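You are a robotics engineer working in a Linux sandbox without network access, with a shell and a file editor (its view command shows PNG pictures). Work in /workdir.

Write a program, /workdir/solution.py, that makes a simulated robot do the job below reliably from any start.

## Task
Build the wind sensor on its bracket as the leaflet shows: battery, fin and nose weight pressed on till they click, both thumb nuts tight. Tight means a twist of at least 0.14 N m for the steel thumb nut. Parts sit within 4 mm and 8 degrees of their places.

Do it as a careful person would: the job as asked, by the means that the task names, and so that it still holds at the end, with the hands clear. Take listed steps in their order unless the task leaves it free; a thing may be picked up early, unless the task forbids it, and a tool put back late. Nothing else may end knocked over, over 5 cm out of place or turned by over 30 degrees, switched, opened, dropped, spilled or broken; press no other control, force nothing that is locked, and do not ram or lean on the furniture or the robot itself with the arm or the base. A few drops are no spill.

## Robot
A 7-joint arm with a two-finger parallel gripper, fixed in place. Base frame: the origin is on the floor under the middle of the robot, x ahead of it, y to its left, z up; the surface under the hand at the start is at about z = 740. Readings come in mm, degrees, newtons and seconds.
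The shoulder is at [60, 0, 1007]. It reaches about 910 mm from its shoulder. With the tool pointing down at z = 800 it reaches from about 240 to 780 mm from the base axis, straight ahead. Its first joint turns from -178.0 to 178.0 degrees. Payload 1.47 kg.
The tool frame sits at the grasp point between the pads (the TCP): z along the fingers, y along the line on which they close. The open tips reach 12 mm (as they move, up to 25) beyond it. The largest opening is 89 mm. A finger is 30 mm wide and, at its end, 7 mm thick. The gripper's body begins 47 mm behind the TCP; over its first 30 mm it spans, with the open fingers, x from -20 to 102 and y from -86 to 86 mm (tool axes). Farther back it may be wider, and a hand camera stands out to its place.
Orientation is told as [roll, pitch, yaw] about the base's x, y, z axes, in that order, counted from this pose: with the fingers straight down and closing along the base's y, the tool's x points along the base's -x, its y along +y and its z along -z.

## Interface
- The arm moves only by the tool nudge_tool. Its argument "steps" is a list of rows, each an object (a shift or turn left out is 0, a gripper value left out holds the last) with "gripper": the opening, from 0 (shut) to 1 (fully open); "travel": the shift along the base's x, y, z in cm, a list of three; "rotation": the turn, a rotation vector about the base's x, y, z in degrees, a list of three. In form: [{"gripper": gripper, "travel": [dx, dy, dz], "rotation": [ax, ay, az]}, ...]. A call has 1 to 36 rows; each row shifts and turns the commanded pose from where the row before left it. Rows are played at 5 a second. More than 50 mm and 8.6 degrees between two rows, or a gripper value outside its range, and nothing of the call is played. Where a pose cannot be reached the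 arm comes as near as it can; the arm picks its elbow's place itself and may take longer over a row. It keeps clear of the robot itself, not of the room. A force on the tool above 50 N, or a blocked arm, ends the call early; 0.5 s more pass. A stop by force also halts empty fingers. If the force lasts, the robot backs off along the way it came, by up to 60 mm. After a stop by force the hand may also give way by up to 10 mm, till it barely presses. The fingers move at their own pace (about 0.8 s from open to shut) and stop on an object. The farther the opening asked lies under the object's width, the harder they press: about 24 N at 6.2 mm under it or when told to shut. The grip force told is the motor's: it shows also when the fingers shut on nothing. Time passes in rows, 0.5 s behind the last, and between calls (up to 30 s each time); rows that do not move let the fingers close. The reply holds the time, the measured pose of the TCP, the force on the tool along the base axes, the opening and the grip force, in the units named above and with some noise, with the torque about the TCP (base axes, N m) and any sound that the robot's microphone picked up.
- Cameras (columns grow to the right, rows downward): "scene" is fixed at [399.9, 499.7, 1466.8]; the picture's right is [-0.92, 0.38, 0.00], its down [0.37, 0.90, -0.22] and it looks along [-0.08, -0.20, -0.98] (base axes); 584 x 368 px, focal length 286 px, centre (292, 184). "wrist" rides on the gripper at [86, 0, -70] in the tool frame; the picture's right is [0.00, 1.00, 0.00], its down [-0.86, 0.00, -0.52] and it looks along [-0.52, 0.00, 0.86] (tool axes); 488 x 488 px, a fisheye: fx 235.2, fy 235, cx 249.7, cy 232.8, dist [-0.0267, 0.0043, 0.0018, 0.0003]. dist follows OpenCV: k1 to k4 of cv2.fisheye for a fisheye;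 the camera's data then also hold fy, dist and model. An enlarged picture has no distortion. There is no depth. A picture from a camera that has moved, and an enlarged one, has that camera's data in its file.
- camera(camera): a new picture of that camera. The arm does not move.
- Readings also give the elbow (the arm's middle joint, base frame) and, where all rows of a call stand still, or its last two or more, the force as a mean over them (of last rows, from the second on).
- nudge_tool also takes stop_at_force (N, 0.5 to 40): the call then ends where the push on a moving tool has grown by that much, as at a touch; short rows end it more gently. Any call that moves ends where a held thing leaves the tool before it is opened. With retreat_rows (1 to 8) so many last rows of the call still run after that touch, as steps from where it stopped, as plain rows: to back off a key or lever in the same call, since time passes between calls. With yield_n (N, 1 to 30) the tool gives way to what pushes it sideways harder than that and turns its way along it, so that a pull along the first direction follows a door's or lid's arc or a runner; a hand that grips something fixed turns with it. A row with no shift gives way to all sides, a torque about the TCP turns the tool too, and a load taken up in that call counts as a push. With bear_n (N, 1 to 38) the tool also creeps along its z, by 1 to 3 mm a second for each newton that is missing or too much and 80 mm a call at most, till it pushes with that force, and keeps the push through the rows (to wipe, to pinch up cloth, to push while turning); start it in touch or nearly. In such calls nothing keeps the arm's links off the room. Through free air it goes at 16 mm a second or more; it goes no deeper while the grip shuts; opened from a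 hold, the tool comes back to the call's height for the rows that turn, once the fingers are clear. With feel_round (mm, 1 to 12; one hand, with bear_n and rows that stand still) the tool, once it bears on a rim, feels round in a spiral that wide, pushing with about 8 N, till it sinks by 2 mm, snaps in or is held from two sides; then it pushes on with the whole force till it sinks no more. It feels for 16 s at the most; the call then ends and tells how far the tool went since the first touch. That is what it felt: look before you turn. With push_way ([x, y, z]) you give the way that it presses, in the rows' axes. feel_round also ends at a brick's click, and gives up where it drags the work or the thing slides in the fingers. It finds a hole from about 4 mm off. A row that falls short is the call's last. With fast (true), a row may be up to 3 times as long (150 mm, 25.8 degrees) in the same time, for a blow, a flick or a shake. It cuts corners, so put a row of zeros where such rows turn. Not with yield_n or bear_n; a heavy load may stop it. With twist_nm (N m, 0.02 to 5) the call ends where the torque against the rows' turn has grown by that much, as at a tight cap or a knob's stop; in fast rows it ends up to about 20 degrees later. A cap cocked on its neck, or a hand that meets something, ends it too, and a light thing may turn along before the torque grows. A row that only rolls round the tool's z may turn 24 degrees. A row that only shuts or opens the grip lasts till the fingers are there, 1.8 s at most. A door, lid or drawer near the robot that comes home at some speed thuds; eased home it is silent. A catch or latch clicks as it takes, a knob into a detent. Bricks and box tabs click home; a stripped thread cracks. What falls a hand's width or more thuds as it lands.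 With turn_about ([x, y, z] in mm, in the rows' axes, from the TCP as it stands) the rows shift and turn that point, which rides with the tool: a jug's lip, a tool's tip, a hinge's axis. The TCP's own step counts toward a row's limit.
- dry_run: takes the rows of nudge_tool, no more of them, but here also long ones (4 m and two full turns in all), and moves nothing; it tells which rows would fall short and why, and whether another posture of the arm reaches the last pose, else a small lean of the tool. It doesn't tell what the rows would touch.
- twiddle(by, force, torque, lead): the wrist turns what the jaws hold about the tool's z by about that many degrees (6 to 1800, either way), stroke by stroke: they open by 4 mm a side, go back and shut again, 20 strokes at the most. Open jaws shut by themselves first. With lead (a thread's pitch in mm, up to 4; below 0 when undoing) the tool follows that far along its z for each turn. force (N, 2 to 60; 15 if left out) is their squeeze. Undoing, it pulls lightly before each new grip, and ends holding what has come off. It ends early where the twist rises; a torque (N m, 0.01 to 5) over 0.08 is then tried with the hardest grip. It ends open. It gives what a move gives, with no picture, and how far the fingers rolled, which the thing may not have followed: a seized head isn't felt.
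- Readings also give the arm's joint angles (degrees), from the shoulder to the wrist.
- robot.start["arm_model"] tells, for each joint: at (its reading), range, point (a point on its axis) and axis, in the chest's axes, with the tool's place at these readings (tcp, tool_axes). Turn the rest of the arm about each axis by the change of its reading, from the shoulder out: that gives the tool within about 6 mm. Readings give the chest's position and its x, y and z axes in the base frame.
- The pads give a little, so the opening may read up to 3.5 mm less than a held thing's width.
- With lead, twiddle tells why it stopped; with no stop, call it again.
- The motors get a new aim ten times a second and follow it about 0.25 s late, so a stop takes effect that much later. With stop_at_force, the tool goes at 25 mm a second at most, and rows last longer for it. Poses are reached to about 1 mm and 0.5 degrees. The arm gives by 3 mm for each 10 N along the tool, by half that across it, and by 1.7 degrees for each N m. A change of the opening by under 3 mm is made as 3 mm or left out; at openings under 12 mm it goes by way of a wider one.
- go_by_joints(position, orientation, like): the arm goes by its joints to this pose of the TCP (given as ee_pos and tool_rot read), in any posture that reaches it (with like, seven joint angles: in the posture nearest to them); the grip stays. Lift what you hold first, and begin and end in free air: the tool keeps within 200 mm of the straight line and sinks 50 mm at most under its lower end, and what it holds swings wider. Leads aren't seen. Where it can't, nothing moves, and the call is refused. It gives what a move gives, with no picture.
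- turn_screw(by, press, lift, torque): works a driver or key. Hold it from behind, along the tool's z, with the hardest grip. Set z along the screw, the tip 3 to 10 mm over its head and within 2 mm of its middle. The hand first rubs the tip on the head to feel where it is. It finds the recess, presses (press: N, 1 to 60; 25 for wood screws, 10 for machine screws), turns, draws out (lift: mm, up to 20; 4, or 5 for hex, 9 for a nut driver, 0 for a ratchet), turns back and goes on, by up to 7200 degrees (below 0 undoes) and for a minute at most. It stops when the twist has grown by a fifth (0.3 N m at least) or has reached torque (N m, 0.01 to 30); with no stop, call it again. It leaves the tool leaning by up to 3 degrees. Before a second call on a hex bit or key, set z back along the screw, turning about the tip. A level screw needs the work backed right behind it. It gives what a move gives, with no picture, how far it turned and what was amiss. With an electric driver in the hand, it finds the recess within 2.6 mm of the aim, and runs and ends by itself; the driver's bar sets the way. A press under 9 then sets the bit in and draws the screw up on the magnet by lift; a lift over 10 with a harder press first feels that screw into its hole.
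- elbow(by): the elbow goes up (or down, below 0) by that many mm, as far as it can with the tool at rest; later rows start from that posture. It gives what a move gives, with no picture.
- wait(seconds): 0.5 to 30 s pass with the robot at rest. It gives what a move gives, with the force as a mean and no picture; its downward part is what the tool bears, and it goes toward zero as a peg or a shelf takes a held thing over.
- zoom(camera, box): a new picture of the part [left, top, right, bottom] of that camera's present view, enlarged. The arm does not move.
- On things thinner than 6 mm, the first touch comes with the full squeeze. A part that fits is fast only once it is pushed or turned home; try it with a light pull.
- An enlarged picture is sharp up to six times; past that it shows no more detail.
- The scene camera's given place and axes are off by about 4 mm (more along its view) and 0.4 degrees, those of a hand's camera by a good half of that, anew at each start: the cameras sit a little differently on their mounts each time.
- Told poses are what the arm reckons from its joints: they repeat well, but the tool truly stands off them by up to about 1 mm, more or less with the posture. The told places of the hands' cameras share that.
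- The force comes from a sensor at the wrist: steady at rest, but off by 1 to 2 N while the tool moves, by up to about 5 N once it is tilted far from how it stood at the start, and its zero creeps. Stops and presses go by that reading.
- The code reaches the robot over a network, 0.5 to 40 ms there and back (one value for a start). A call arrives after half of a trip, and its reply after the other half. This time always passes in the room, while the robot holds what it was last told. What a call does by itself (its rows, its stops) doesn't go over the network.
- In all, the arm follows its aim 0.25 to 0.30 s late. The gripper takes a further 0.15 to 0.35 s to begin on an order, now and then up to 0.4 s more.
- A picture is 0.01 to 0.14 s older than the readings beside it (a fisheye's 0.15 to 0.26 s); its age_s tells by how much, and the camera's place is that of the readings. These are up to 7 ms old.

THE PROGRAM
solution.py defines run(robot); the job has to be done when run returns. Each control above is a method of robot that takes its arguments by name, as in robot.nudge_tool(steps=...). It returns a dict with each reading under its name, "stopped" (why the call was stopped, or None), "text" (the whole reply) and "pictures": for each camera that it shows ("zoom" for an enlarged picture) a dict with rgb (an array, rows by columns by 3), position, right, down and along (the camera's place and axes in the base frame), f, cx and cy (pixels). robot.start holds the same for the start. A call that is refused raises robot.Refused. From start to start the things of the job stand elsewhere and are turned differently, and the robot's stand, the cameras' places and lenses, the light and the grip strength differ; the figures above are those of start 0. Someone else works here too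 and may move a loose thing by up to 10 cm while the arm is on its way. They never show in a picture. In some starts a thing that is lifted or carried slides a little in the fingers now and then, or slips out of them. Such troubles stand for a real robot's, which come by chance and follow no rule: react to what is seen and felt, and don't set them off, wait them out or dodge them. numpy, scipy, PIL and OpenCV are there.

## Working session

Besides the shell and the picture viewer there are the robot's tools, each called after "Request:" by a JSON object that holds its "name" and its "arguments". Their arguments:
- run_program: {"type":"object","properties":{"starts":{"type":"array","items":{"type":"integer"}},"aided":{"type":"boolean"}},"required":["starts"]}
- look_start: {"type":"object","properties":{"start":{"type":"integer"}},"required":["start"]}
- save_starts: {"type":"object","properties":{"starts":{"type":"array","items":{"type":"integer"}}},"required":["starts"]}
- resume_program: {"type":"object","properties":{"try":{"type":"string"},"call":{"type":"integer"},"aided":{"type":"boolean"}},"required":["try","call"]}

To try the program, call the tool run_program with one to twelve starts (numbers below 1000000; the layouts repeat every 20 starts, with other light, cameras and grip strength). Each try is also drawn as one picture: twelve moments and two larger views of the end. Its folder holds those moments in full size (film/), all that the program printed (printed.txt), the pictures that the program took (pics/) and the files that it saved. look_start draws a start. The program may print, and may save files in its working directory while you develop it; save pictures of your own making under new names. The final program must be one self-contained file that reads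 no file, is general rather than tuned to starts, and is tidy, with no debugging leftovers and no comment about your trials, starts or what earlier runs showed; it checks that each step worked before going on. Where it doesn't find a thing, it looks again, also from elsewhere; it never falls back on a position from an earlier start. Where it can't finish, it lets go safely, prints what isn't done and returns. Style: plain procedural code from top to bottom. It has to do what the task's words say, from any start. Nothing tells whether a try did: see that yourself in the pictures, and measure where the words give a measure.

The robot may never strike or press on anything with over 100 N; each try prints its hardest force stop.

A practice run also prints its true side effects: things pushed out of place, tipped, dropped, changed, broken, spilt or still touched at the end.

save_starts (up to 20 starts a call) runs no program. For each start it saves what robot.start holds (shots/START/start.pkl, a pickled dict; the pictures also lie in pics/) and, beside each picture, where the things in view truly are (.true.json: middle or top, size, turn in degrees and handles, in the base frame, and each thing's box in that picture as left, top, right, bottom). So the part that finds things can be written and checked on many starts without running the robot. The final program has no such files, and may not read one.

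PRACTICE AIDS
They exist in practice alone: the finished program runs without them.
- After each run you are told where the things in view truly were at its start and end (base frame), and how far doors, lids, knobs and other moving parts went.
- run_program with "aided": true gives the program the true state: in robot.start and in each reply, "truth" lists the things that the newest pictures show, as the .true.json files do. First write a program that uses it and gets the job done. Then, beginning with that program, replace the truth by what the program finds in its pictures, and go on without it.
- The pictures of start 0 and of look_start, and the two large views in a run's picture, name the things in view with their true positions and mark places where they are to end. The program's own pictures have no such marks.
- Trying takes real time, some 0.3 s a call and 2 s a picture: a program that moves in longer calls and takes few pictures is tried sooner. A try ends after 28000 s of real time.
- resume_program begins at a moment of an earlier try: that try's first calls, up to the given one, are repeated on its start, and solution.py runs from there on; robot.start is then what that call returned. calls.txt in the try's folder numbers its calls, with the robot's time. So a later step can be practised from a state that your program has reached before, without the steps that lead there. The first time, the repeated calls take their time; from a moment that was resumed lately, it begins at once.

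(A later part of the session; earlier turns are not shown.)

```bash
cd /workdir/dev; cat f_find.py g_plan.py
```

```text
from e_hand import *
# ---------------------------------------------------------------- finding things

CELL, SPAN = 2.0, 560
# Ranges of lightness, warmth and redness, as logarithms of ratios to the table's colour.
SHADES = {"grey": [(-1.0, 9), (-0.8, -0.11), (-9, 9)], "black": [(-9, -0.8), (-0.6, 0.15), (-9, 9)],
          "white": [(-0.55, 9), (-0.35, -0.08), (-9, 9)], "blue": [(-9, 9), (-9, -0.33), (-9, 9)],
          "brass": [(-9, 9), (0.2, 9), (-9, -0.12)], "wood": [(-9, 9), (0.2, 9), (-0.3, 0.3)],
          "red": [(-9, 9), (0.3, 9), (0.25, 9)]}
KINDS = {"bracket": (BRACKET, "grey black"), "cup stand": (CUP_STAND, "wood"),
         "fin stand": (FIN_STAND, "wood"), "fin": (FIN, "red"), "vane": (VANE, "grey"), "hub": (HUB, "grey"), "cup": (CUP, "black"),
         "battery": (BATTERY, "blue"), "nose": (NOSE, "brass"), "nut": (NUT, "white"), "bearing": (BEARING, "grey")}
STANDS = ["cup stand", "fin stand"]
STANCES = [(490, 350, 15), (620, 280, 25), (330, 280, 20), (720, 230, 25)]
LOOK_ALIKE = [{"grey", "black", "white"}, {"wood", "brass"}, {"red"}, {"blue"}]
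table = SimpleNamespace(tone=None, spots=[])
chance = np.random.default_rng(0)


def largest_part(mask):
    labels, count = ndimage.label(mask)
    return labels == np.bincount(labels.ravel(), minlength=2)[1:].argmax() + 1


def tone_of(rgb):
    """Lightness, warmth and redness."""
    return np.log(cv2.GaussianBlur(rgb, (0, 0), 0.7) + 8) @ np.array([[1 / 3, 1, 1], [1 / 3, 0, -2], [1 / 3, -1, 1]])


def table_map(view):
    """Lays a wide view flat on the table: its colours, where the top is bare and where something lies on it."""
    eye, steps = view.pose[:3, 3], np.arange(-SPAN, SPAN, CELL)
    grid = np.stack(np.meshgrid(eye[0] + steps, eye[1] + steps, TABLE), -1)[:, :, 0]
    pixels = project(view, grid)
    shown = ndimage.binary_erosion(seen(view, grid.reshape(-1, 3)).reshape(grid.shape[:2])
                                   & (norm(pixels - view.middle) < 1.1 * view.f), iterations=3)
    tone = tone_of(sample(view.rgb, pixels))
    light = tone[..., 0]
    smooth = ndimage.maximum_filter(light, 7) - ndimage.minimum_filter(light, 7) < 0.16
    plain = largest_part(shown & smooth & (tone[..., 1] > 0.15) & (light > np.percentile(light, 90) - 0.6))
    if plain.sum() * CELL ** 2 < 30000:
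        return None
    table.tone = np.median(tone[plain], 0)
    tone = tone - table.tone
    like = (norm(tone[..., 1:]) < 0.12) & (abs(tone[..., 0] + 0.1) < 0.42)
    bare = largest_part(ndimage.binary_opening(shown & like))
    top = cv2.fillConvexPoly(np.zeros(bare.shape, np.uint8), cv2.convexHull(cv2.findNonZero(bare.astype(np.uint8))), 1)
    return SimpleNamespace(eye=eye, grid=grid, tone=tone, shown=shown, bare=bare, top=ndimage.binary_erosion(top, iterations=3))


def cells_of(chart, points):
    """Where points show on a table map, as its columns and rows."""
    ray = points - chart.eye
    return (ray[..., :2] * ((TABLE - chart.eye[2]) / ray[..., 2:].clip(max=-20)) + SPAN) / CELL


def outlines(placed_solids, to_pixels, shape):
    """A mask of the pixels that these solids, each list of them with its pose, hide in some picture."""
    mask = np.zeros(shape, np.uint8)
    for solids, T in placed_solids:
        for solid in solids:
            pixels = to_pixels(apply(T, skin([solid], norm(solid.hi - solid.lo) / 6))).clip(-5000, 5000)
            cv2.fillConvexPoly(mask, cv2.convexHull(np.round(pixels).astype(np.int32)), 1)
    return mask > 0


def covered(chart, placed_solids, margin=4.0):
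    """The cells of a table map that these solids hide."""
    return ndimage.distance_transform_edt(~outlines(placed_solids, lambda points: cells_of(chart, points), chart.bare.shape)) * CELL <= margin


def likeness(tone, kind):
    """How well each pixel has one of the shades of a kind of thing, from 0 to 1."""
    ranges = np.array([SHADES[shade] for shade in KINDS[kind][1].split()])[:, None, None]
    inside_by = np.minimum(tone - ranges[..., 0], ranges[..., 1] - tone) / [0.4, 0.12, 0.15]
    return (inside_by.min(-1).max(0) + 0.5).clip(0, 1)


def best_spots(chart, probes, spots, yaws):
    """For each yaw, the best of the spots for a thing whose probes, pairs of points and a map, should all score high."""
    found = []
    for yaw in yaws:
        score = 1
        for points, values in probes:
            cells = cells_of(chart, spots[:, None] + apply(turn(z=yaw), points))
            cells = np.round(cells).astype(int).clip(0, len(values) - 1)
            score = score * values[cells[..., 1], cells[..., 0]].mean(1)
        found.append((score.max(), upright(spots[score.argmax()], yaw)))
    return sorted(found, key=lambda pair: -pair[0])


def leaflet_pose(chart):
    """The leaflet is light along its foot and sides, and has bare table next to them."""
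    foot = shift(*BOARD[:3, 3] * [1, 1, 0])
    probes = []
    for k, values in ((9, 1.0 * (chart.shown & ~chart.bare & (chart.tone[..., 0] > -0.4) & (chart.tone[..., 1] < 0))), (-9, 1.0 * chart.bare)):
        for edge in ([line((-200, k, 0), (200, k, 0), 20)], [line((x, 10, 0), (x, 70, 0), 6) for x in (k - 210, 210 - k)]):
            probes.append((apply(inverse(foot) @ BOARD, np.vstack(edge)[:, :3]), cv2.GaussianBlur(values, (0, 0), 3.5)))
    border = ndimage.maximum_filter(probes[0][1], 9) * ndimage.maximum_filter(chart.bare, 9) > 0.3
    if not border[::3, ::3].any():
        return 0.0, None
    _, T = best_spots(chart, probes, chart.grid[::3, ::3][border[::3, ::3]], azimuth(chart.eye) - 90 + np.arange(-80, 81, 2))[0]
    score, T = best_spots(chart, probes, chart.grid[norm(chart.grid - T[:3, 3]) < 25], yaw_of(T) + np.arange(-3, 3.1, 0.5))[0]
    return score, T @ inverse(foot)


def yaws_of(model, rest):
    """The yaws to try for a thing that rests like this: the longer it is, the closer together."""
    size = np.ptp(apply(rest, model.skin)[:, :2], axis=0).max()
    return np.arange(0, max(model.symmetry if lean_of(rest) < 1 else 360, 1), np.clip(round(400 / size), 2, 10))


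def coarse_poses(chart, model, values):
    """Scores and poses, best first, in which a thing would cover cells with high values."""
    rest = model.rests[0]
    points = apply(rest, model.skin)
    middle = np.r_[np.median(points[:, :2], 0), 0]
    probes = [(chance.permutation(points)[:90] - middle, values)]
    size = np.ptp(points[:, :2], axis=0).max()
    stride = 1 + int(size / 100)
    cells = chart.grid[::stride, ::stride][ndimage.maximum_filter(values, 9)[::stride, ::stride] > 0.3]
    height, under_eye = chart.eye[2] - TABLE, np.r_[chart.eye[:2], TABLE]
    spots = cells + (under_eye - cells) * np.median(points[:, 2]) / height
    spots = spots[norm(spots - under_eye) < 1.15 * height]
    if not len(spots):
        return []
    around = np.mgrid[-1:1:40j, -1:1:40j, :1].reshape(3, -1).T * (size * 0.7 + 25) + np.median(points, 0)
    gap = cdist(around[:, :2], points[:, :2]).min(1)
    probes.append((around[abs(gap - 18) < 6][::3] - middle, 1 - 0.6 * values))
    return [(score, T @ shift(*-middle) @ rest) for score, T in best_spots(chart, probes, spots, yaws_of(model, rest))]


def poses_in_stand(chart):
    """Scores and poses, best first, of the fin either way round in its stand."""
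    if "fin stand" not in world:
        return []
    stand = world["fin stand"].pose
    probes = [(apply(FIN.rests[0], FIN.skin[::5]), likeness(chart.tone, "fin") * chart.shown)]
    return [(score, T @ FIN.rests[0]) for score, T in best_spots(chart, probes, stand[None, :3, 3], yaw_of(stand) + np.array([0, 180]))]


def wide_look(T):
    """Goes to T and maps the table from there; None where it can't. Notes where the top has room to spare."""
    try:
        travel(T)
    except Trouble:
        return None
    come_to_rest()
    reply = arm.robot.camera(camera="wrist")
    view = hand_view(reply["pictures"]["wrist"])
    keep_view(view, reply, "wrist")  # DBG
    chart = table_map(view)
    if chart:
        roomy = ndimage.distance_transform_edt(chart.bare) * CELL > 30
        table.spots.extend(chart.grid[::10, ::10][roomy[::10, ::10]])
    return chart


def overlook(bearing, reach=490, height=350, lean=15):
    """A tool pose high over the table, on this bearing from the shoulder."""
    bearing = np.clip(bearing, 8 - SWING, SWING - 8)
    point = apply(upright(arm.shoulder * [1, 1, 0], bearing), [reach, 0, TABLE + height])
    return tool_pose(point, bearing + 180, lean, bearing)


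def overlooks(bearing):
    """Tool poses from which to look over the table about this bearing, the most promising first."""
    ways = sorted(itertools.product((0, -32, 32, -64, 64), STANCES), key=lambda way: STANCES.index(way[1]) + abs(way[0]) / 30)
    return [overlook(bearing + by + chance.uniform(-6, 6), *stance) for by, stance in ways if abs(bearing + by) < SWING + 16]


def pick_out(kind, chart, free):
    """Tries the likeliest place for a thing in an enlarged picture; gives the best fit there, or None."""
    model = KINDS[kind][0]
    values = cv2.GaussianBlur(likeness(chart.tone, kind) * free, (0, 0), 1.2)
    poses = poses_in_stand(chart) if kind == "fin" else coarse_poses(chart, model, values)
    if not poses or poses[0][0] < 0.25:
        return None
    (top, best), middle = poses[0], model.skin.mean(0)
    guesses = [T for score, T in poses if score > 0.75 * top and norm(apply(T, middle) - apply(best, middle)) < 30]
    view = snap(apply(best, model.skin), 12)
    spread = {"bracket": (2, 2, 3, 0.5, 0.5, 2), "cup": LOOSE}.get(kind, STANDING)
    found = search(model, guesses[:72], [view], spread, 10, others_than(), about=level_frame(model, model.rests[0]))
    say('pick_out', kind, view.n, 1, '%.2f %.2f' % (top, found.support), found.count, len(guesses), found.pose[:3, 3], found.pose[2, :3])  # DBG
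    return found


def survey(chart, names):
    """Looks on a table map for those of these things whose places aren't known."""
    unknown = chart.top & chart.shown & ~covered(chart, others_than())
    for kind in KINDS:
        free, misses = unknown.copy(), 0
        while misses < 3 and (name := next((n for n in names if kind_of(n) == kind and n not in world), None)):
            found = pick_out(kind, chart, free)
            if found is None:
                break
            hides = covered(chart, [(KINDS[kind][0].solids, found.pose)])
            free &= ~hides
            if found.support > (0.55 if kind in ["bracket"] + STANDS else 0.65) and found.count > 20:
                world[name], unknown = SimpleNamespace(model=KINDS[kind][0], pose=found.pose, base=None), unknown & ~hides
            else:
                misses += 1


def find(names, bearing):
    """Looks for the missing ones of these things from one place after another; tells whether all were found."""
    for T in overlooks(bearing):
        if any(name not in world for name in names) and (chart := wide_look(T)):
            survey(chart, names)
    return all(name in world for name in names)


def look_alikes(kind):
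    """The solids of the known things whose colour could be taken for that of a kind of part."""
    family = next(shades for shades in LOOK_ALIKE if KINDS[kind][1] in shades)
    return others_than(*(name for name in world if name != "leaflet" and family.isdisjoint(KINDS[kind_of(name)][1].split())))


def patches(chart, kind):
    """The places of the patches of a part's colour that nothing known accounts for, the largest first."""
    mask = ndimage.binary_opening((likeness(chart.tone, kind) > 0.5) & chart.top & chart.shown & ~covered(chart, look_alikes(kind)))
    labels, count = ndimage.label(ndimage.binary_dilation(mask, iterations=4))
    cells = sorted((chart.grid[mask & (labels == i + 1)] for i in range(count)), key=len, reverse=True)
    spots = [each.mean(0) for each in cells if 90 < len(each) * CELL ** 2 < 9000]
    spots = [spot + (chart.eye - spot) * 12 / (chart.eye[2] - TABLE) for spot in spots]
    return [spot for spot in spots if norm((spot - chart.eye)[:2]) < 1.15 * (chart.eye[2] - TABLE)]


def colour_map(view, kind):
    """How well each pixel has a part's colour; it counts half where something known may hide the part or mimic it."""
    ahead = lambda placed: [(solids, T) for solids, T in placed if (T[:3, 3] - view.pose[:3, 3]) @ view.pose[:3, 2] > 20]
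    mimics, hides = (outlines(placed, lambda points: project(view, points), view.rgb.shape[:2])
                     for placed in (ahead(look_alikes(kind)) + view.blockers, ahead(others_than())))
    return np.where(mimics, 0.5, np.maximum(likeness(tone_of(view.rgb) - table.tone, kind), 0.5 * hides)).astype(np.float32)


def tumbled(kind, spot, views):
    """Poses of any sort near a spot in which a part would cover its colour in all the views, best first."""
    model, maps = KINDS[kind][0], [colour_map(view, kind) for view in views]
    middle = model.skin.mean(0)
    points = chance.permutation(model.skin)[:120] - middle
    size = norm(points).max()

    def scores(rotations, places, blur):
        cloud = (rotations.as_matrix() @ points.T).transpose(0, 2, 1) + places[:, None]
        cover = [sample(cv2.GaussianBlur(values, (0, 0), blur * view.f / norm(spot - view.pose[:3, 3])), project(view, cloud))
                 for view, values in zip(views, maps)]
        return np.mean(cover, (0, 2, 3)) - (TABLE - 1 - cloud[..., 2].min(1)).clip(min=0) / 30

    rotations = Rotation.random(8000, random_state=chance)
    places = spot + chance.normal(size=(8000, 3)) * (5 + size / 5)
    places[:, 2] = TABLE - (rotations.as_matrix()[:, 2] @ points.T).min(1) + chance.exponential(6, 8000)
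    kept = np.argsort(-scores(rotations, places, 4))[:160]
    for step in np.geomspace(6, 0.5, 14):
        each = np.repeat(kept, 20)
        jolts = chance.normal(size=(len(each), 6)) * step * (np.arange(len(each)) % 20 > 0)[:, None]
        rotations, places = Rotation.from_rotvec(jolts[:, 3:] / size) * rotations[each], places[each] + jolts[:, :3] / 2
        score = scores(rotations, places, 0.5 + step / 2)
        kept = 20 * np.arange(160) + score.reshape(160, 20).argmax(1)
    return [shift(*places[i]) @ turn(*rotations[i].as_rotvec(degrees=True)) @ shift(*-middle) for i in kept[np.argsort(-score[kept])]]
from f_find import *
# ---------------------------------------------------------------- grips

def grip_at(tool, width, cost, askew=0.0, about=np.eye(4)):
    """A grip; one that comes at the part askew, about an upright line, turns it square as it shuts."""
    return SimpleNamespace(tool=about @ turn(z=askew) @ inverse(about) @ tool, shut=tool, width=width, askew=askew,
                           opening=width + 13 + 0.8 * abs(askew), cost=cost + abs(askew) / 2)


def pinch(point, yaw, lean, width, cost=0.0, aside=None, askew=0.0):
    """A grip from above on the upright line through a point, with the pads reaching down to that point.

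    The fingers close along yaw + 90 and lean about that line; their middle may be set aside.
    """
    aside = np.clip(lean / 3, -9, 9) if aside is None else aside
    lift = (15 - aside * np.sign(lean)) * abs(np.sin(np.radians(lean)))
    tool = shift(*point) @ shift(z=lift) @ turn(z=yaw) @ POINTING_DOWN @ turn(y=lean) @ shift(aside, 0, -tip_of(width))
    return grip_at(tool, width, cost + abs(lean) / 5, askew, shift(*point))


def bite(grip, top):
    """How much of a part's upright middle line, up to this height, lies well between the pads."""
    points = apply(inverse(grip.shut), np.arange(0, top, 0.5)[:, None] * UP)
    return 0.5 * ((abs(points[:, 0]) < 13) & (points[:, 2] < tip_of(grip.width) - 0.5)).sum()


def across(frame, width, depth, cost, askew=0.0):
    """A grip that closes along a frame's y and comes along its z, till the tips are depth beyond its origin."""
    return grip_at(frame @ shift(z=depth - tip_of(width)), width, cost, askew, shift(*frame[:3, 3]))


def rim_grip(spin, lean, flip, depth=5.0):
    """A grip across a cup's rim, spun away from the line of its peg, and leaning away from the side of its mouth."""
    frame = shift(*BOWL.centre) @ turn(y=spin) @ turn(x=-90) @ turn(y=lean) @ turn(z=flip)
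    return across(frame, 40, depth, abs(spin) / 10 + abs(wrap(lean, 180)) / 15 + (5 - depth) / 2)


def edge_grip(height, lean, flip, askew=0.0, depth=7.0):
    """A grip on the fin from edge to edge, where they run side by side."""
    frame = shift(0.43 * height, 0, height) @ turn(y=23) @ turn(x=lean) @ POINTING_DOWN @ turn(z=90 + flip)
    return across(frame, 33, depth + abs(askew) / 4, 8 + abs(lean) / 20 + (7 - depth) / 2, askew)


def fallen_grips(kind):
    """Grips from all round, for a part that may lie anyhow."""
    product, circle_of = itertools.product, lambda step: range(-180, 180, step)
    if kind == "cup":
        return [rim_grip(spin, lean, flip, depth) for spin, lean, flip, depth
                in product(range(-60, 61, 12), [*circle_of(12), 177.7, -177.7], (0, 180), (5, 0, -1, -2))]
    if kind == "fin":
        return ([edge_grip(*way) for way in product((28, 34), circle_of(10), (0, 180), [0], (7, 1.3))]
                + [across(shift(x, 0, z) @ turn(y=lean) @ turn(z=flip), 4, 10, 2) for (x, z), lean, flip
                   in product([(4, 16), (12, 34), (18, 54)], circle_of(10), (0, 180))])
    lines = {"battery": [(upright((0, 0, 16), yaw), 22 + yaw % 180 / 6.4) for yaw in circle_of(90)],
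             "vane": [(shift(x, 0, 6) @ turn(x=side), 11.8) for x in (30, 50) for side in circle_of(90)]}.get(kind)
    if lines is None:
        z, width = {"bearing": (11, 22), "hub": (6.6, 56), "nut": (9.5, 27.8), "nose": (8, 20)}[kind]
        lines = [(upright((0, 0, z), yaw), width) for yaw in circle_of(15)]
    return [across(frame @ turn(y=lean), width, depth, (7 - depth) / 2)
            for (frame, width), lean, depth in product(lines, circle_of(9), (7, 3, 0, -3))]


def standing_grips(kind, fine):
    product = itertools.product
    yaws, leans = (range(0, 360, 6), range(-60, 61, 5)) if fine else (range(0, 360, 15), range(-40, 41, 8))
    if kind == "cup":
        angles = range(-60, 61, 6) if fine else range(-45, 46, 15)
        return [rim_grip(*way) for way in product(angles, angles, (0, 180))]
    if kind == "fin":
        skews = (0, -5, 5, -10, 10, -15, 15) if fine else (0,)
        return ([pinch((x, 0, z), yaw, lean, 4, (z - 16) / 5, askew=askew) for (x, z), yaw, lean, askew
                 in product([(4, 16), (9, 26), (14, 38), (16, 50)], (0, 180), range(-84, 85, 6), skews)]
                + [edge_grip(*way) for way in product((30, 36), range(-90, 91, 6), (0, 180), skews)])
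    if kind == "battery":
        return [pinch((0, 0, 15), yaw, lean, 22 + yaw % 180 / 6.4, yaw % 180 / 90) for yaw, lean in product(range(0, 360, 90), leans)]
    heights, top, width = {"bearing": ((13, 7, 2), 21, 22), "hub": ((15.5, 19), 28, 18), "vane": ((13.5, 18), 28, 20),
                           "nut": ((4.5, 1, 9), 15.5, 27.8), "nose": ((4, 1, 8), 15.5, 20)}[kind]
    grips = [pinch((0, 0, heights[0]), yaw, lean, width) for yaw, lean in product(yaws, leans)]
    if fine:
        grips += [pinch((0, 0, z), yaw, lean, width, 2 + heights.index(z) + 0.6 * max(0, abs(aside) - 9), aside) for z, yaw, lean, aside
                  in [*product(heights, range(0, 360, 10), range(-50, 51, 10), (-9, 0, 9)),
                      *product(heights, range(0, 360, 6), range(-15, 16, 5), (-11, 11))]]
    grips = [grip for grip in grips if bite(grip, top) >= 3]
    if kind == "vane":
        grips += [pinch((x, 0, 2), yaw, lean, 11.8, x / 15) for x, yaw, lean in product((28, 60), (0, 180), leans)]
    return grips


@functools.cache
def grips_for(kind, use):
    """The grips for a kind of part, cheapest first: to fit it, plain ones, fine ones for tight places, or for a fallen one."""
    if use == "fallen":
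        grips = fallen_grips(kind)
    elif use == "fit" and kind == "nut":
        grips = [pinch((0, 0, 4.5), yaw, lean, 27.8, 0.6 * abs(lean), 0) for yaw in range(0, 360, 15) for lean in range(-8, 9, 2)]
    else:
        grips = standing_grips(kind, use == "fine" or (use == "fit" and kind == "fin"))
    return sorted(grips, key=lambda grip: grip.cost)


# ---------------------------------------------------------------- planning

tried = collections.Counter()


def way_is_clear(way, opening, points):
    return bool(way) and all(clearance(*stop, opening, points) > 1 for stop in way[1::2] + way[-1:])


def stance(T, opening, points, lift=0.0):
    """How awkward it is for the arm to work at this pose, and its joint angles there. Infinite where it can't.

    The hand has to be able to draw back along its fingers, and to rise by lift.
    """
    best = np.inf, None
    for joints in postures(T) if hand_height(T, opening) > 0.3 else []:
        gap = clearance(T, joints, opening, points)
        cost = twistedness(joints) + max(0, 8 - gap) / 1.5 + 1.5 * max(0, 3.5 - gap)
        if gap > 1 and cost < best[0]:
            back, up = straight_way(T, joints, T @ shift(z=-40)), straight_way(T, joints, shift(z=lift) @ T)
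            if up and way_is_clear(back, opening, points):
                cost += max(0, 48 - min(joints[3], back[-1][1][3] + 5, up[-1][1][3] + 5)) / 5
                best = min(best, (cost, joints), key=lambda pair: pair[0])
    return best


def ways_out(name, points):
    """The shortest level shifts after which a part, which may lie under something, can be lifted."""
    item = world[name]
    points = points[norm(points - item.pose[:3, 3]) < norm(item.model.skin).max() + 160]

    def gap(v):
        return -depth_in(item.model.solids, apply(inverse(shift(*v) @ item.pose), points)).max(initial=-25)

    found, now = [], gap(0 * UP)
    for far, angle in [(0, 0)] + list(itertools.product((15, 30, 45, 60), range(0, 360, 30))):
        v = apply(turn(z=angle), [far, 0, 0])
        if (all(gap(v * share + 2 * UP) > min(now, 1) - 1 for share in np.linspace(0, 1, far // 7 + 1))
                and all(gap(v + z * UP) > min(now + z / 15 - 2, 3) for z in range(6, 61, 6))):
            found.append(v)
            if far == 0 or len(found) == 8:
                break
    return found


def way_out(T, joints, width, shifts, points):
    """The first of these shifts that the hand can follow as well, and then rise."""
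    for v in shifts:
        aside = shift(*v + 2 * UP) @ T
        if way_is_clear(way_through(T, joints, between(T, aside, 8) + between(aside, shift(z=22) @ aside, 8)), width, points):
            return v
    return None


def best_grip(name, places, use, limit=np.inf, lift=20.0):
    """The cheapest grip with which a part can be taken where it lies and set in one of the places."""
    item, points, plan, known = world[name], obstacles(name), None, {}
    shifts = ways_out(name, obstacles(name, f"{name} stand"))
    for grip in grips_for(kind_of(name), use) if shifts and places else []:
        T = item.pose @ grip.tool
        if grip.cost >= limit - 0.3:
            break
        if (hand_height(T, grip.width) < 0.4 or all(hand_height(place @ grip.shut, grip.width) < 0.4 for place in places)
                or len(places) == 1 and not postures(places[0] @ grip.shut)):
            continue
        cost, joints = stance(T, grip.opening, points)
        cost += grip.cost + 2 * tried[name, id(grip)]
        if cost < limit - 0.3:
            cost += 6 * (1 - in_sight(body_of(name), T @ shift(z=-40), name))
        out = way_out(T, joints, grip.width, shifts, points) if cost < limit - 0.3 else None
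        for place in places if out is not None else []:
            key = np.round(place @ grip.shut, 2).tobytes()
            known[key] = known.get(key) or stance(place @ grip.shut, grip.width + 10, points, lift)
            if cost + known[key][0] < limit - 0.1:
                limit = cost + known[key][0]
                plan = SimpleNamespace(cost=limit, name=name, grip=grip, place=place, out=out)
    return plan


def spun(T, symmetry):
    """All the poses in which a thing looks as it does at T."""
    return [T @ turn(z=angle) for angle in range(0, 360, symmetry or 30)]


def spare_places(name, rest, rise):
    """Poses just over the bare table, well within reach and away from the sensor, from which a part comes to rest."""
    item, spots = world[name], np.array(table.spots)
    points = np.vstack([obstacles(name)[::5], apply(world["bracket"].pose, SENSOR.skin)])
    gaps = cdist(spots[:, :2], points[:, :2]).min(1)
    costs = (abs(norm((spots - arm.shoulder)[:, :2]) - 500) / 60 + norm(spots - item.pose[:3, 3]) / 200
             + (90 - gaps).clip(min=0) / 6 + (abs(np.array([azimuth(spot) for spot in spots])) - 95).clip(min=0))
    rests = spun(item.model.rests[rest], item.model.symmetry if rest else 360)
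    rise -= min(5, lowest(item.model, rests[0]))
    foot, chosen, places = apply(rests[0], item.model.skin[::7]) * [1, 1, 0], [], []
    for spot in spots[np.argsort(costs)[:600]]:
        if len(chosen) < 3 and all(norm(spot - other) > 80 for other in chosen):
            poses = [upright(spot, yaw) @ shift(*-foot.mean(0)) for yaw in range(0, 360, 30)]
            poses = [shift(z=rise) @ T @ R for T in poses if cdist(apply(T, foot), spots).min(1).max() < 30
                     and cdist(apply(T, foot)[:, :2], points[:, :2]).min() > 30 for R in rests]
            chosen, places = chosen + [spot] * bool(poses), places + poses
    return places
```

```bash
cd /workdir/dev; cat h_job.py
```

```text
from g_plan import *
# ---------------------------------------------------------------- the leaflet's steps

def post(x, z):
    return [(x - 20, 0, z), (x + 20, 0, z), (x, 20, z), (x, -20, z), (x, 0, z + 51)]


def step(kind, base, seat, entry, rests_at, focus):
    """One part's place on its base. It starts to go in at entry mm over its seat, and sinks to rests_at unforced.

    focus holds the points of the base to look at before it goes in.
    """
    return SimpleNamespace(kind=kind, base=base, seat=seat, entry=entry, rests_at=rests_at, focus=focus,
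                           name=None, fast=False, done=False)


HOLDER, LOW_POST, TALL_POST = [(x, y, 43 + 12 * (x * y > 0)) for x in (-24, 24) for y in (-17, 17)], post(-120, 56), post(120, 90)
STEPS = [step("battery", "bracket", shift(z=42), 14, 9, HOLDER),
         step("bearing", "bracket", shift(-120, 0, 46), 60, 0, LOW_POST),
         step("bearing", "bracket", shift(120, 0, 80), 60, 0, TALL_POST),
         step("hub", "bracket", shift(*AXLES["hub"]), 38, 0, LOW_POST),
         *[step("cup", "hub", socket, 11, 0, None) for socket in SOCKETS],
         step("vane", "bracket", shift(*AXLES["vane"]), 38, 0, TALL_POST),
         step("nut", "bracket", shift(-120, 0, 97), 9, 6, LOW_POST),
         step("nut", "bracket", shift(120, 0, 131), 9, 6, TALL_POST),
         step("nose", "vane", shift(-52, 0, 12), 12.5, 3, [(-66, -13, 0), (-66, 13, 26), (-38, 13, 0), (-38, -13, 26)]),
         step("fin", "vane", shift(111, 0, 16), 12, 5, [(85, -12, 0), (85, 12, 16), (135, 12, 0), (135, -12, 16)])]
PARTS = ["battery", "bearing 1", "bearing 2", "hub", "cup 1", "cup 2", "cup 3", "vane", "nut 1", "nut 2", "nose", "fin"]
FITS_AS_IT_FELL = ("cup", "vane", "fin")
HANDY = 14.0
lost = {}


def seat_of(todo):
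    return world[todo.base].pose @ todo.seat


def loaded_seat(todo):
    """The seat as it stands under a push: the vane has play on its post and dips at its tail."""
    seat = seat_of(todo)
    return upright(seat[:3, 3], yaw_of(seat)) @ turn(y=3) if todo.kind == "fin" else seat


# ---------------------------------------------------------------- finding the bracket and the parts

def go_round(middle, distance, *names):
    """Takes the camera to one side of a point after the other, where it can; first to those with a good sight of the named thing."""
    sides = list(np.array([180, 80, 280, 20, 130, 230, 330]) + chance.uniform(-15, 15))
    for share in (0.7, 0.3, 0.0):
        for side, far, lean in itertools.product(sides, (1, 1.4), (0, 15, 30, 45)):
            T = looking_at(middle, azimuth(middle) + side, far * distance, lean, azimuth(middle))
            if (side in sides and (not names or in_sight(body_of(names[0]), T, *names) >= share)
                    and stance(T, arm.opening, obstacles())[0] < 4):
                sides.remove(side)
                travel(T)
                yield


def middle_of(name):
    return apply(world[name].pose, world[name].model.skin.mean(0))


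def locate_bracket():
    """Finds the bracket and the leaflet behind it, and learns from the bracket how the camera sits."""
    world.clear()
    arm.mount, start = np.eye(4), azimuth(arm.pose[:3, 3])
    if not (find(["bracket"], 0.6 * start) or find(["bracket"], -0.6 * start)):
        raise Trouble("the bracket isn't to be seen")
    bracket, found = world["bracket"], []
    bracket.pose = upright((*bracket.pose[:2, 3], TABLE), yaw_of(bracket.pose))
    for by in (0, -25, 25, -50, 50):
        chart = wide_look(overlook(azimuth(apply(bracket.pose, [0, 300, 0])) + by, 540, 370, 35))
        found += [leaflet_pose(chart)] if chart else []
        if found and found[-1][0] > 0.35:
            break
    score, pose = max(found, key=lambda pair: pair[0], default=(0, None))
    say('leaflet', score)  # DBG
    if score > 0.1:
        world["leaflet"] = SimpleNamespace(model=LEAFLET, pose=pose, base=None)
    views = [snap(apply(bracket.pose, focus), 7) for _ in itertools.islice(go_round(apply(bracket.pose, [0, 0, 70]), 230), 4)
             for focus in (HOLDER, LOW_POST, TALL_POST)]
    if len(views) < 6:
        raise Trouble("the bracket can't be seen from enough sides")
    arm.mount, bracket.pose = calibrate(BRACKET, bracket.pose, views)
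    say('mount', offset(np.eye(4), arm.mount), bracket.pose[:3, 3], yaw_of(bracket.pose), len(views))  # DBG
    if fit(BRACKET, bracket.pose, views, STANDING, 1).support < 0.75:
        raise Trouble("what was taken for the bracket doesn't look like it from near by")


def loose(kind=None):
    return [name for name in PARTS if name in world and not world[name].base and kind in (None, kind_of(name))]


def forget(name):
    lost[name] = world.pop(name).pose[:3, 3]
    if name == "fin":
        world.pop("fin stand", None)


def examine(name, spot):
    """Looks at a spot from three sides; tells whether the part lies there, in whatever way."""
    kind = kind_of(name)
    model, middle = KINDS[kind][0], KINDS[kind][0].skin.mean(0)
    size = norm(model.skin - middle).max()
    world[name] = item = SimpleNamespace(model=model, pose=shift(*spot - middle), base=None)
    try:
        views = [snap(spot, 1.2 * size + 15) for _ in itertools.islice(go_round(spot, 150 + size, name), 3)]
    finally:
        del world[name]
    if len(views) < 2:
        return False
    guesses, others = tumbled(kind, spot, views), others_than()
    fits = [fit(model, T, views, LOOSE, 3, others, about=shift(*middle)) for T in distinct(model, guesses, 12)]
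    say('tumbled', name, views[0].n, spot, ['%.2f' % f.support for f in fits])  # DBG
    place = apply(guesses[0], middle)
    for rest in model.rests:
        centred = shift(*-apply(rest, middle) * [1, 1, 0]) @ rest
        level = [upright((*place[:2], TABLE), yaw) @ centred for yaw in yaws_of(model, rest)]
        fits.append(search(model, level, views, LOOSE if model is CUP else STANDING, 10, others, about=level_frame(model, rest)))
        fits[-1].support += 0.03
    found = max(fits, key=lambda found: found.support * (found.count > 60))
    say('examine', name, views[0].n, ['%.2f' % f.support for f in fits[-len(model.rests):]], found.count, found.pose[:3, 3], found.pose[2, :3])  # DBG
    if found.support > 0.7:
        item.pose, world[name] = found.pose, item
        for view in views:
            item.pose = right_way_up(model, item.pose, view)
    return name in world


def find_again(name):
    """Looks for a part that was lost; it may have fallen, or have been moved with its stand."""
    checked = []
    for T in overlooks(azimuth(lost[name])):
        chart = wide_look(T)
        if chart:
            survey(chart, STANDS)
        for spot in patches(chart, kind_of(name))[:2] if chart else []:
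            if sum(norm(spot - other) < 40 for other in checked) < 2:
                checked.append(spot)
                if examine(name, spot):
                    return


def find_parts():
    """Looks for the parts whose places aren't known; one that was lost may have fallen over."""
    missing = [name for name in PARTS if name not in world]
    for name in missing:
        if name in lost:
            find_again(name)
    if any(name not in lost for name in missing):
        find(missing + STANDS, azimuth(world["bracket"].pose[:3, 3]))
        lost.update({name: world["bracket"].pose[:3, 3] for name in missing if name not in world})
    if any(name not in world for name in missing):
        raise Trouble("not to be seen: " + ", ".join(name for name in missing if name not in world))


# ---------------------------------------------------------------- moving parts about

def pick(plan):
    name, grip, before = plan.name, plan.grip, world[plan.name].pose
    item = world[name]
    hover(name, grip)
    hidden = in_sight(body_of(name), arm.pose, name) < 0.6
    if not any(measure_on_table(name) for _ in (itertools.islice(go_round(middle_of(name), 170, name), 2) if hidden else [0])):
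        forget(name)
        raise Trouble(f"the {name} is no longer where it was")
    moved = cdist(apply(item.pose, item.model.skin[::5]), apply(before, item.model.skin)).min(1).max()
    if moved > 8 or item.pose[:3, 2] @ before[:3, 2] < 0.9 or not postures(item.pose @ grip.tool, 0.999):
        raise Trouble(f"the {name} doesn't lie as it seemed to")
    tried[name, id(grip)] += 1
    if hidden:
        hover(name, grip)
    take_hold(name, grip)
    start_carrying(name, grip)
    if plan.out.any() and feel_to(shift(*plan.out + 2 * UP) @ arm.aim, 8, 4) > 3:
        let_go()
        raise Trouble(f"the {name} is caught")
    go_straight(shift(z=20) @ arm.aim, 7)
    measure_in_hand()


def set_down(place):
    name, item = arm.held, world[arm.held]
    on_table = shift(z=TABLE - lowest(item.model, place)) @ place
    travel(shift(z=15) @ place @ inverse(arm.in_hand))
    measure_in_hand()
    go_straight(shift(z=9) @ place @ inverse(arm.in_hand))
    feel_to(shift(z=-3) @ on_table @ inverse(arm.in_hand), 3, 1.5)
    let_go()
    item.pose = on_table
    if not measure_on_table(name):
        forget(name)
        raise Trouble(f"the {name} didn't stay as it was set down")


def free_the_hand():
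    """After a mishap: sets down what is held, as upright as can be, or notes that it is gone."""
    name = arm.held
    try:
        name and measure_in_hand()
    except Trouble:
        if arm.opening < arm.width / 2:
            let_go()
            return forget(name)
    if name:
        points = obstacles()
        for rest, rise in itertools.product(range(len(world[name].model.rests)), (1, 6, 12, 25)):
            places = spare_places(name, rest, rise)
            costs = [stance(place @ inverse(arm.in_hand), arm.opening + 10, points, 15)[0] for place in places]
            if min(costs, default=np.inf) < np.inf:
                return set_down(places[int(np.argmin(costs))])
        raise Trouble(f"there is no way to set the {name} down")
    if arm.width is not None:
        let_go()


def plan_aside(name):
    """A plan to set a part down in a spare place, as upright as can be."""
    plan = None
    if rest_of(world[name]) == 0:
        places = spare_places(name, 0, 1)
        plan = best_grip(name, places, "plain", HANDY) or best_grip(name, places, "fine")
    for rest in range(len(world[name].model.rests)):
        plan = plan or best_grip(name, spare_places(name, rest, 6), "fallen")
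    return plan


def move_aside(name):
    """Sets a part down where it is easier to take; if it is hemmed in, a neighbour instead."""
    gap = lambda other: norm(world[other].pose[:3, 3] - world[name].pose[:3, 3])
    plan = next(filter(None, (plan_aside(other) for other in sorted(loose(), key=gap) if gap(other) < 150)), None)
    if plan is None:
        raise Trouble(f"there is no way to take the {name}")
    say('aside', plan.name, plan.cost, plan.grip.cost, plan.out, plan.place[:3, 3], lean_of(plan.place))  # DBG
    pick(plan)
    set_down(plan.place)


def is_in_the_way(name):
    """Whether a part would be hard to get at once the steps before its own are done."""
    item, kind, poses = world[name], kind_of(name), {"bracket": world["bracket"].pose}
    if kind == "fin" or cdist(apply(item.pose, item.model.skin[::9])[:, :2], apply(poses["bracket"], SENSOR.skin)[:, :2]).min() > 80:
        return False
    stand_ins = {}
    for i, each in enumerate(STEPS[:max(i for i, each in enumerate(STEPS) if each.kind == kind)]):
        poses[each.kind] = poses[each.base] @ each.seat
        stand_ins[i] = SimpleNamespace(model=ROTOR if (each.kind, kind) == ("hub", "cup") else KINDS[each.kind][0], pose=poses[each.kind])
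    world.update(stand_ins)
    plan = best_grip(name, [shift(z=5) @ item.pose], "fallen" if rest_of(item) else "plain", HANDY)
    for key in stand_ins:
        del world[key]
    return plan is None


def make_room():
    """Stands fallen parts up again, and draws out those that the sensor would come to overhang."""
    find_parts()
    for name in loose():
        item = world[name]
        for _ in range(4):
            if item.pose is getattr(item, "at_hand", None):
                break
            if rest_of(item) and kind_of(name) not in FITS_AS_IT_FELL or is_in_the_way(name):
                move_aside(name)
            else:
                item.at_hand = item.pose


# ---------------------------------------------------------------- turning the hub and the vane

def spin_model(rotor, by):
    """Turns the hub or the vane in the mind alone."""
    put(rotor, pivoted(world[rotor].pose, shift(*world[rotor].pose[:3, 3]), "z", [by])[0])


def swing(rotor, by):
    """Turns the hub or the vane on its post."""
    cups = riders_of("hub") if rotor == "hub" else []
    if rotor == "vane":
        holds = [("vane", pinch((x, 0, 2), yaw, lean, 11.8)) for x in (45, 70) for yaw in (0, 180) for lean in range(-30, 31, 10)]
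    else:
        holds = [(cup, pinch((12, 0, 3), yaw, lean, 11.2)) for cup in cups for yaw in (0, 180) for lean in (0, -10, 10)]
    axis, best = shift(*world[rotor].pose[:3, 3]), (np.inf,)
    angles = np.linspace(0, by, int(abs(by) / 6) + 2)[1:]
    for name, grip in holds or [("hub", grip) for grip in grips_for("hub", "plain")[:72]]:
        T = world[name].pose @ grip.tool
        cost, joints = stance(T, grip.opening, obstacles(name))
        way = way_through(T, joints, pivoted(T, axis, "z", angles)) if cost + grip.cost < best[0] else None
        if way_is_clear(way, grip.opening, obstacles(rotor, *riders_of(rotor))):
            cost += grip.cost + stance(way[-1][0], grip.opening, obstacles(rotor, *riders_of(rotor)))[0]
            best = min(best, (cost, name, grip), key=lambda entry: entry[0])
    if best[0] == np.inf:
        if abs(by) < 30:
            raise Trouble(f"there is no way to turn the {rotor}")
        swing(rotor, by / 2)
        return swing(rotor, by / 2)
    _, name, grip = best
    say('swing', rotor, by, name, best[0])  # DBG
    hover(name, grip)
    measure_base(rotor)
    take_hold(name, grip)
    if name in cups:
        bear_down(6, 5)
    start = arm.pose
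    stopped = play(pivoted(arm.aim, axis, "z", angles))["stopped"]
    spin_model(rotor, rotvec(arm.pose @ inverse(start))[2])
    let_go()
    if not measure_base(rotor) or stopped:
        raise Trouble(f"the {rotor} didn't turn as it should")


def look_over(base, focus=None):
    """Measures the bracket, the hub or the vane from farther off, from one side after the other until it is seen."""
    middle = apply(world[base].pose, np.mean(focus or [(0, 0, 14)], 0))
    if not any(measure_base(base, focus, i > 0) for i, _ in enumerate(go_round(middle, 190))):
        raise Trouble(f"the {base} isn't seen where it should be")


def square_up(rotor):
    """Turns the hub or the vane to stand as the leaflet draws it."""
    look_over(rotor)
    for _ in range(3):
        by = wrap(yaw_of(world["bracket"].pose) - yaw_of(world[rotor].pose), world[rotor].model.symmetry)
        if abs(by) > 2:
            swing(rotor, by)


# ---------------------------------------------------------------- fitting a part

def plan_step(todo):
    """The cheapest plan for a step: which part, which grip, and how far its base is turned first."""
    turns = {"hub": range(-165, 181, 15), "vane": range(-150, 181, 30)}.get(todo.base, [0])
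    toll = {"hub": 1.0, "vane": 6.0}.get(todo.base, 0.0)
    best, limit = None, np.inf
    for by, name in itertools.product(sorted(turns, key=abs), loose(todo.kind)):
        fallen, extra = rest_of(world[name]) > 0, (toll + abs(by) / 150) * (by != 0)
        if fallen and todo.kind not in FITS_AS_IT_FELL:
            continue
        spin_model(todo.base, by) if by else None
        places = spun(loaded_seat(todo), 30 if fallen and todo.kind == "vane" else world[name].model.symmetry)
        most = limit - extra if fallen or todo.kind == "fin" else min(limit - extra, HANDY)
        plan = best_grip(name, places, "fallen" if fallen else "fit", most, todo.entry + 14)
        if plan:
            plan.by, plan.spin = by, inverse(loaded_seat(todo)) @ plan.place
            best, limit = plan, plan.cost + extra
        spin_model(todo.base, -by) if by else None
    return best


def lower_into(todo, spin):
    """Brings the held part over its seat and lowers it until it rests there."""
    over = lambda height: loaded_seat(todo) @ spin @ shift(z=height) @ inverse(arm.in_hand)
    height = lambda: offset(seat_of(todo), arm.pose @ arm.in_hand)[2]
    for _ in range(3):
        travel(over(todo.entry + 14))
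        measure_in_hand()
        if not measure_base(todo.base, todo.focus):
            look_over(todo.base, todo.focus)
            travel(over(todo.entry + 14))
            measure_in_hand()
        go_straight(over(todo.entry + 5), 8)
        measure_in_hand()
        way = straight_way(arm.pose, arm.joints, over(0))
        if (not way or clearance(*way[-1], arm.opening, obstacles()) < -0.5
                or todo.kind == "nut" and norm(apply(arm.in_hand, [0, 0, 9.5])[:2]) > 1.5):
            raise Trouble(f"the {arm.held} sits too awkwardly in the hand")
        go_straight(over(todo.entry + 2.5))
        feel_to(over(todo.entry - 6), 3, 1)
        if height() < todo.entry - 5:
            feel_to(over(todo.rests_at - 2), 4, 2.5)
        say('felt', offset(seat_of(todo) @ spin, arm.pose @ arm.in_hand), np.subtract(arm.reply['wrist_force'], arm.idle_force))  # DBG
        stalls = 0
        while height() > todo.rests_at + 1.2 and stalls < 2:
            before = height()
            bear_down(4 + 2 * stalls, 6, yield_n=1)
            stalls += height() > before - 0.7
            say('borne', offset(seat_of(todo) @ spin, arm.pose @ arm.in_hand), np.subtract(arm.reply['wrist_force'], arm.idle_force))  # DBG
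        if height() < todo.rests_at + 1.7:
            carry_along()
            world[arm.held].base, arm.held = todo.base, None
            return
        go_straight(shift(*seat_of(todo)[:3, 2] * (todo.entry + 6 - height())) @ arm.aim, 6)
    raise Trouble(f"the {arm.held} doesn't go in")


def bring_part(todo):
    make_room()
    for _ in range(3):
        if plan := plan_step(todo):
            break
        move_aside(loose(todo.kind)[0])
    else:
        raise Trouble(f"there is no way to bring the {todo.kind} to its place")
    say('plan', plan.name, plan.cost, plan.grip.cost, plan.by, plan.out)  # DBG
    if plan.by:
        swing(todo.base, plan.by)
    pick(plan)
    todo.name, todo.fast, arm.clicks = plan.name, False, 0
    lower_into(todo, plan.spin)


def take_again(name):
    """Takes hold of a part that is on its base, as squarely as can be."""
    points, best = obstacles(name), (np.inf,)
    for grip in grips_for(kind_of(name), "fit" if kind_of(name) == "nut" else "plain"):
        if grip.cost < min(best[0], 8):
            best = min(best, (grip.cost + stance(world[name].pose @ grip.tool, grip.opening, points)[0], grip), key=lambda entry: entry[0])
    if best[0] == np.inf:
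        raise Trouble(f"there is no way to take hold of the {name} again")
    hover(name, best[1])
    measure(name, [picture_of(name)], LOOSE)
    take_hold(name, best[1])
    return best[1]


def twiddle(way):
    """Turns the nut in the fingers, down the thread or back; tells whether the turning came to a stop."""
    for _ in range(5):
        reply = note(arm.robot.twiddle(by=1800 * way, force=15, torque=0.22 if way > 0 else 1.0, lead=way))
        arm.aim = arm.pose
        say('twiddle', reply['stopped'], reply.get('fingers rolled'), arm.pose[2, 3] - TABLE, reply['moment'])  # DBG
        if reply["stopped"]:
            return way < 0 or "torque" in reply["stopped"]
    return False


def seat_again(todo):
    """Lifts a part that sits badly and lowers it anew. One that withstands a light pull is left in."""
    item, grip = world[todo.name], take_again(todo.name)
    start = arm.aim
    start_carrying(todo.name, grip)
    if todo.kind == "nut" and todo.fast:
        todo.fast = not twiddle(-1)
        set_grip(0)
    if feel_to(shift(z=8) @ arm.aim, 6, 1) > 4:
        go_straight(start)
        arm.held, arm.clicks = None, 1
        return
    item.base, todo.fast, arm.clicks = None, False, 0
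    go_straight(shift(z=todo.entry + 6 - offset(seat_of(todo), arm.pose @ arm.in_hand)[2]) @ arm.aim, 6)
    measure_in_hand()
    lower_into(todo, inverse(seat_of(todo)) @ nearest_seat(todo))


def make_fast(todo):
    """Screws a nut tight, or presses a part till it clicks; tells whether that came about."""
    if todo.kind == "nut":
        if arm.pose[2, 2] > -0.998:
            note(arm.robot.twiddle(by=170, force=15, lead=1))
            arm.aim = arm.pose
            let_go()
            take_again(todo.name)
        return twiddle(1)
    if todo.rests_at == 0:
        return True
    if arm.pose[2, 2] > -0.74:
        let_go()
        take_again(todo.name)
    for force in (12, 19, 25, 30):
        if not arm.clicks:
            bear_down(force, yield_n=2)
    return arm.clicks > 0


def nearest_seat(todo):
    """Of the poses in which a part is rightly seated, the one nearest to its own."""
    item = world[todo.name]
    return min(spun(seat_of(todo), 1 if todo.kind == "vane" else item.model.symmetry), key=lambda T: norm(offset(T, item.pose)[3:]))


def sits_right(todo):
    off = inverse(seat_of(todo)) @ world[todo.name].pose
    say('sits', todo.name, off[:3, 3], lean_of(off))  # DBG
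    return todo.fast and norm(off[:2, 3]) < 3.5 and off[2, 3] < 3 and lean_of(off) < 7.5


def is_at_seat(todo):
    """Looks at a seat from two sides; tells whether its part is there, however it sits."""
    name, seat, views = todo.name, seat_of(todo), []
    item = world.setdefault(name, SimpleNamespace(model=KINDS[todo.kind][0], pose=seat))
    item.base = None
    for _ in itertools.islice(go_round(apply(seat, item.model.skin.mean(0)), 170), 2):
        measure_base(todo.base, todo.focus)
        if not (name in AXLES and measure_base(name, any_way=True)):
            put(name, nearest_seat(todo))
        views.append(picture_of(name, 16))
    seat = nearest_seat(todo)
    guesses = [seat @ shift(z=z) @ turn(x, y) for z in range(0, int(todo.entry) + 9, 4) for x in (-10, 0, 10) for y in (-10, 0, 10)]
    fits = [fit(item.model, item.pose, views, LOOSE, 3, others_than(name)), search(item.model, guesses, views, LOOSE, 2.5, others_than(name))]
    found = max(fits, key=lambda found: found.support)
    say('review', name, views[0].n, offset(seat, found.pose), found.support)  # DBG
    if found.support > 0.65:
        item.pose, item.base = found.pose, todo.base
    else:
        lost.setdefault(name, world.pop(name).pose[:3, 3])
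    return name in world


def fit_part(todo):
    """Does one step of the leaflet, or what is left of it."""
    todo.done = False
    if todo.name and (todo.name in loose() or not is_at_seat(todo)):
        find_parts()
        todo.name = None
    if not todo.name:
        bring_part(todo)
    elif sits_right(todo):
        todo.done = True
        return
    else:
        seat_again(todo)
    todo.fast = make_fast(todo)
    let_go()
    put(todo.name, nearest_seat(todo))
    if todo.base != "bracket":
        look_over(todo.base, todo.focus)
    seen_there = measure_base(todo.name) if todo.name in AXLES else measure(todo.name, [picture_of(todo.name)], LOOSE)
    todo.done = seen_there and sits_right(todo)
    if not todo.done:
        raise Trouble(f"the {todo.name} doesn't seem to sit right")


def persist(action, *arguments):
    """Tries an action several times, putting things right in between."""
    for tries_left in range(7, -1, -1):
        try:
            free_the_hand()
            return action(*arguments)
        except Trouble as trouble:
            print(f"{action.__name__}: {trouble}")
            say('TROUBLE', trouble)  # DBG
            if not tries_left:
                raise


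def run(robot):
    learn_arm(robot)
    arm.robot = Logged(robot)  # DBG
    try:
        persist(locate_bracket)
        persist(find_parts)
        build()
    except Trouble as trouble:
        print("Not finished:", trouble)


def build(first=0):
    for i, todo in enumerate(STEPS):
        if i < first: continue
        checkpoint(str(i))  # DBG
        if todo.kind == "vane":
            persist(square_up, "hub")
        persist(fit_part, todo)
    checkpoint('e')  # DBG
    for todo in STEPS:
        if todo.kind == "cup":
            persist(fit_part, todo)
    persist(square_up, "hub")
    persist(square_up, "vane")
    travel(overlook(azimuth(world["bracket"].pose[:3, 3])))
```

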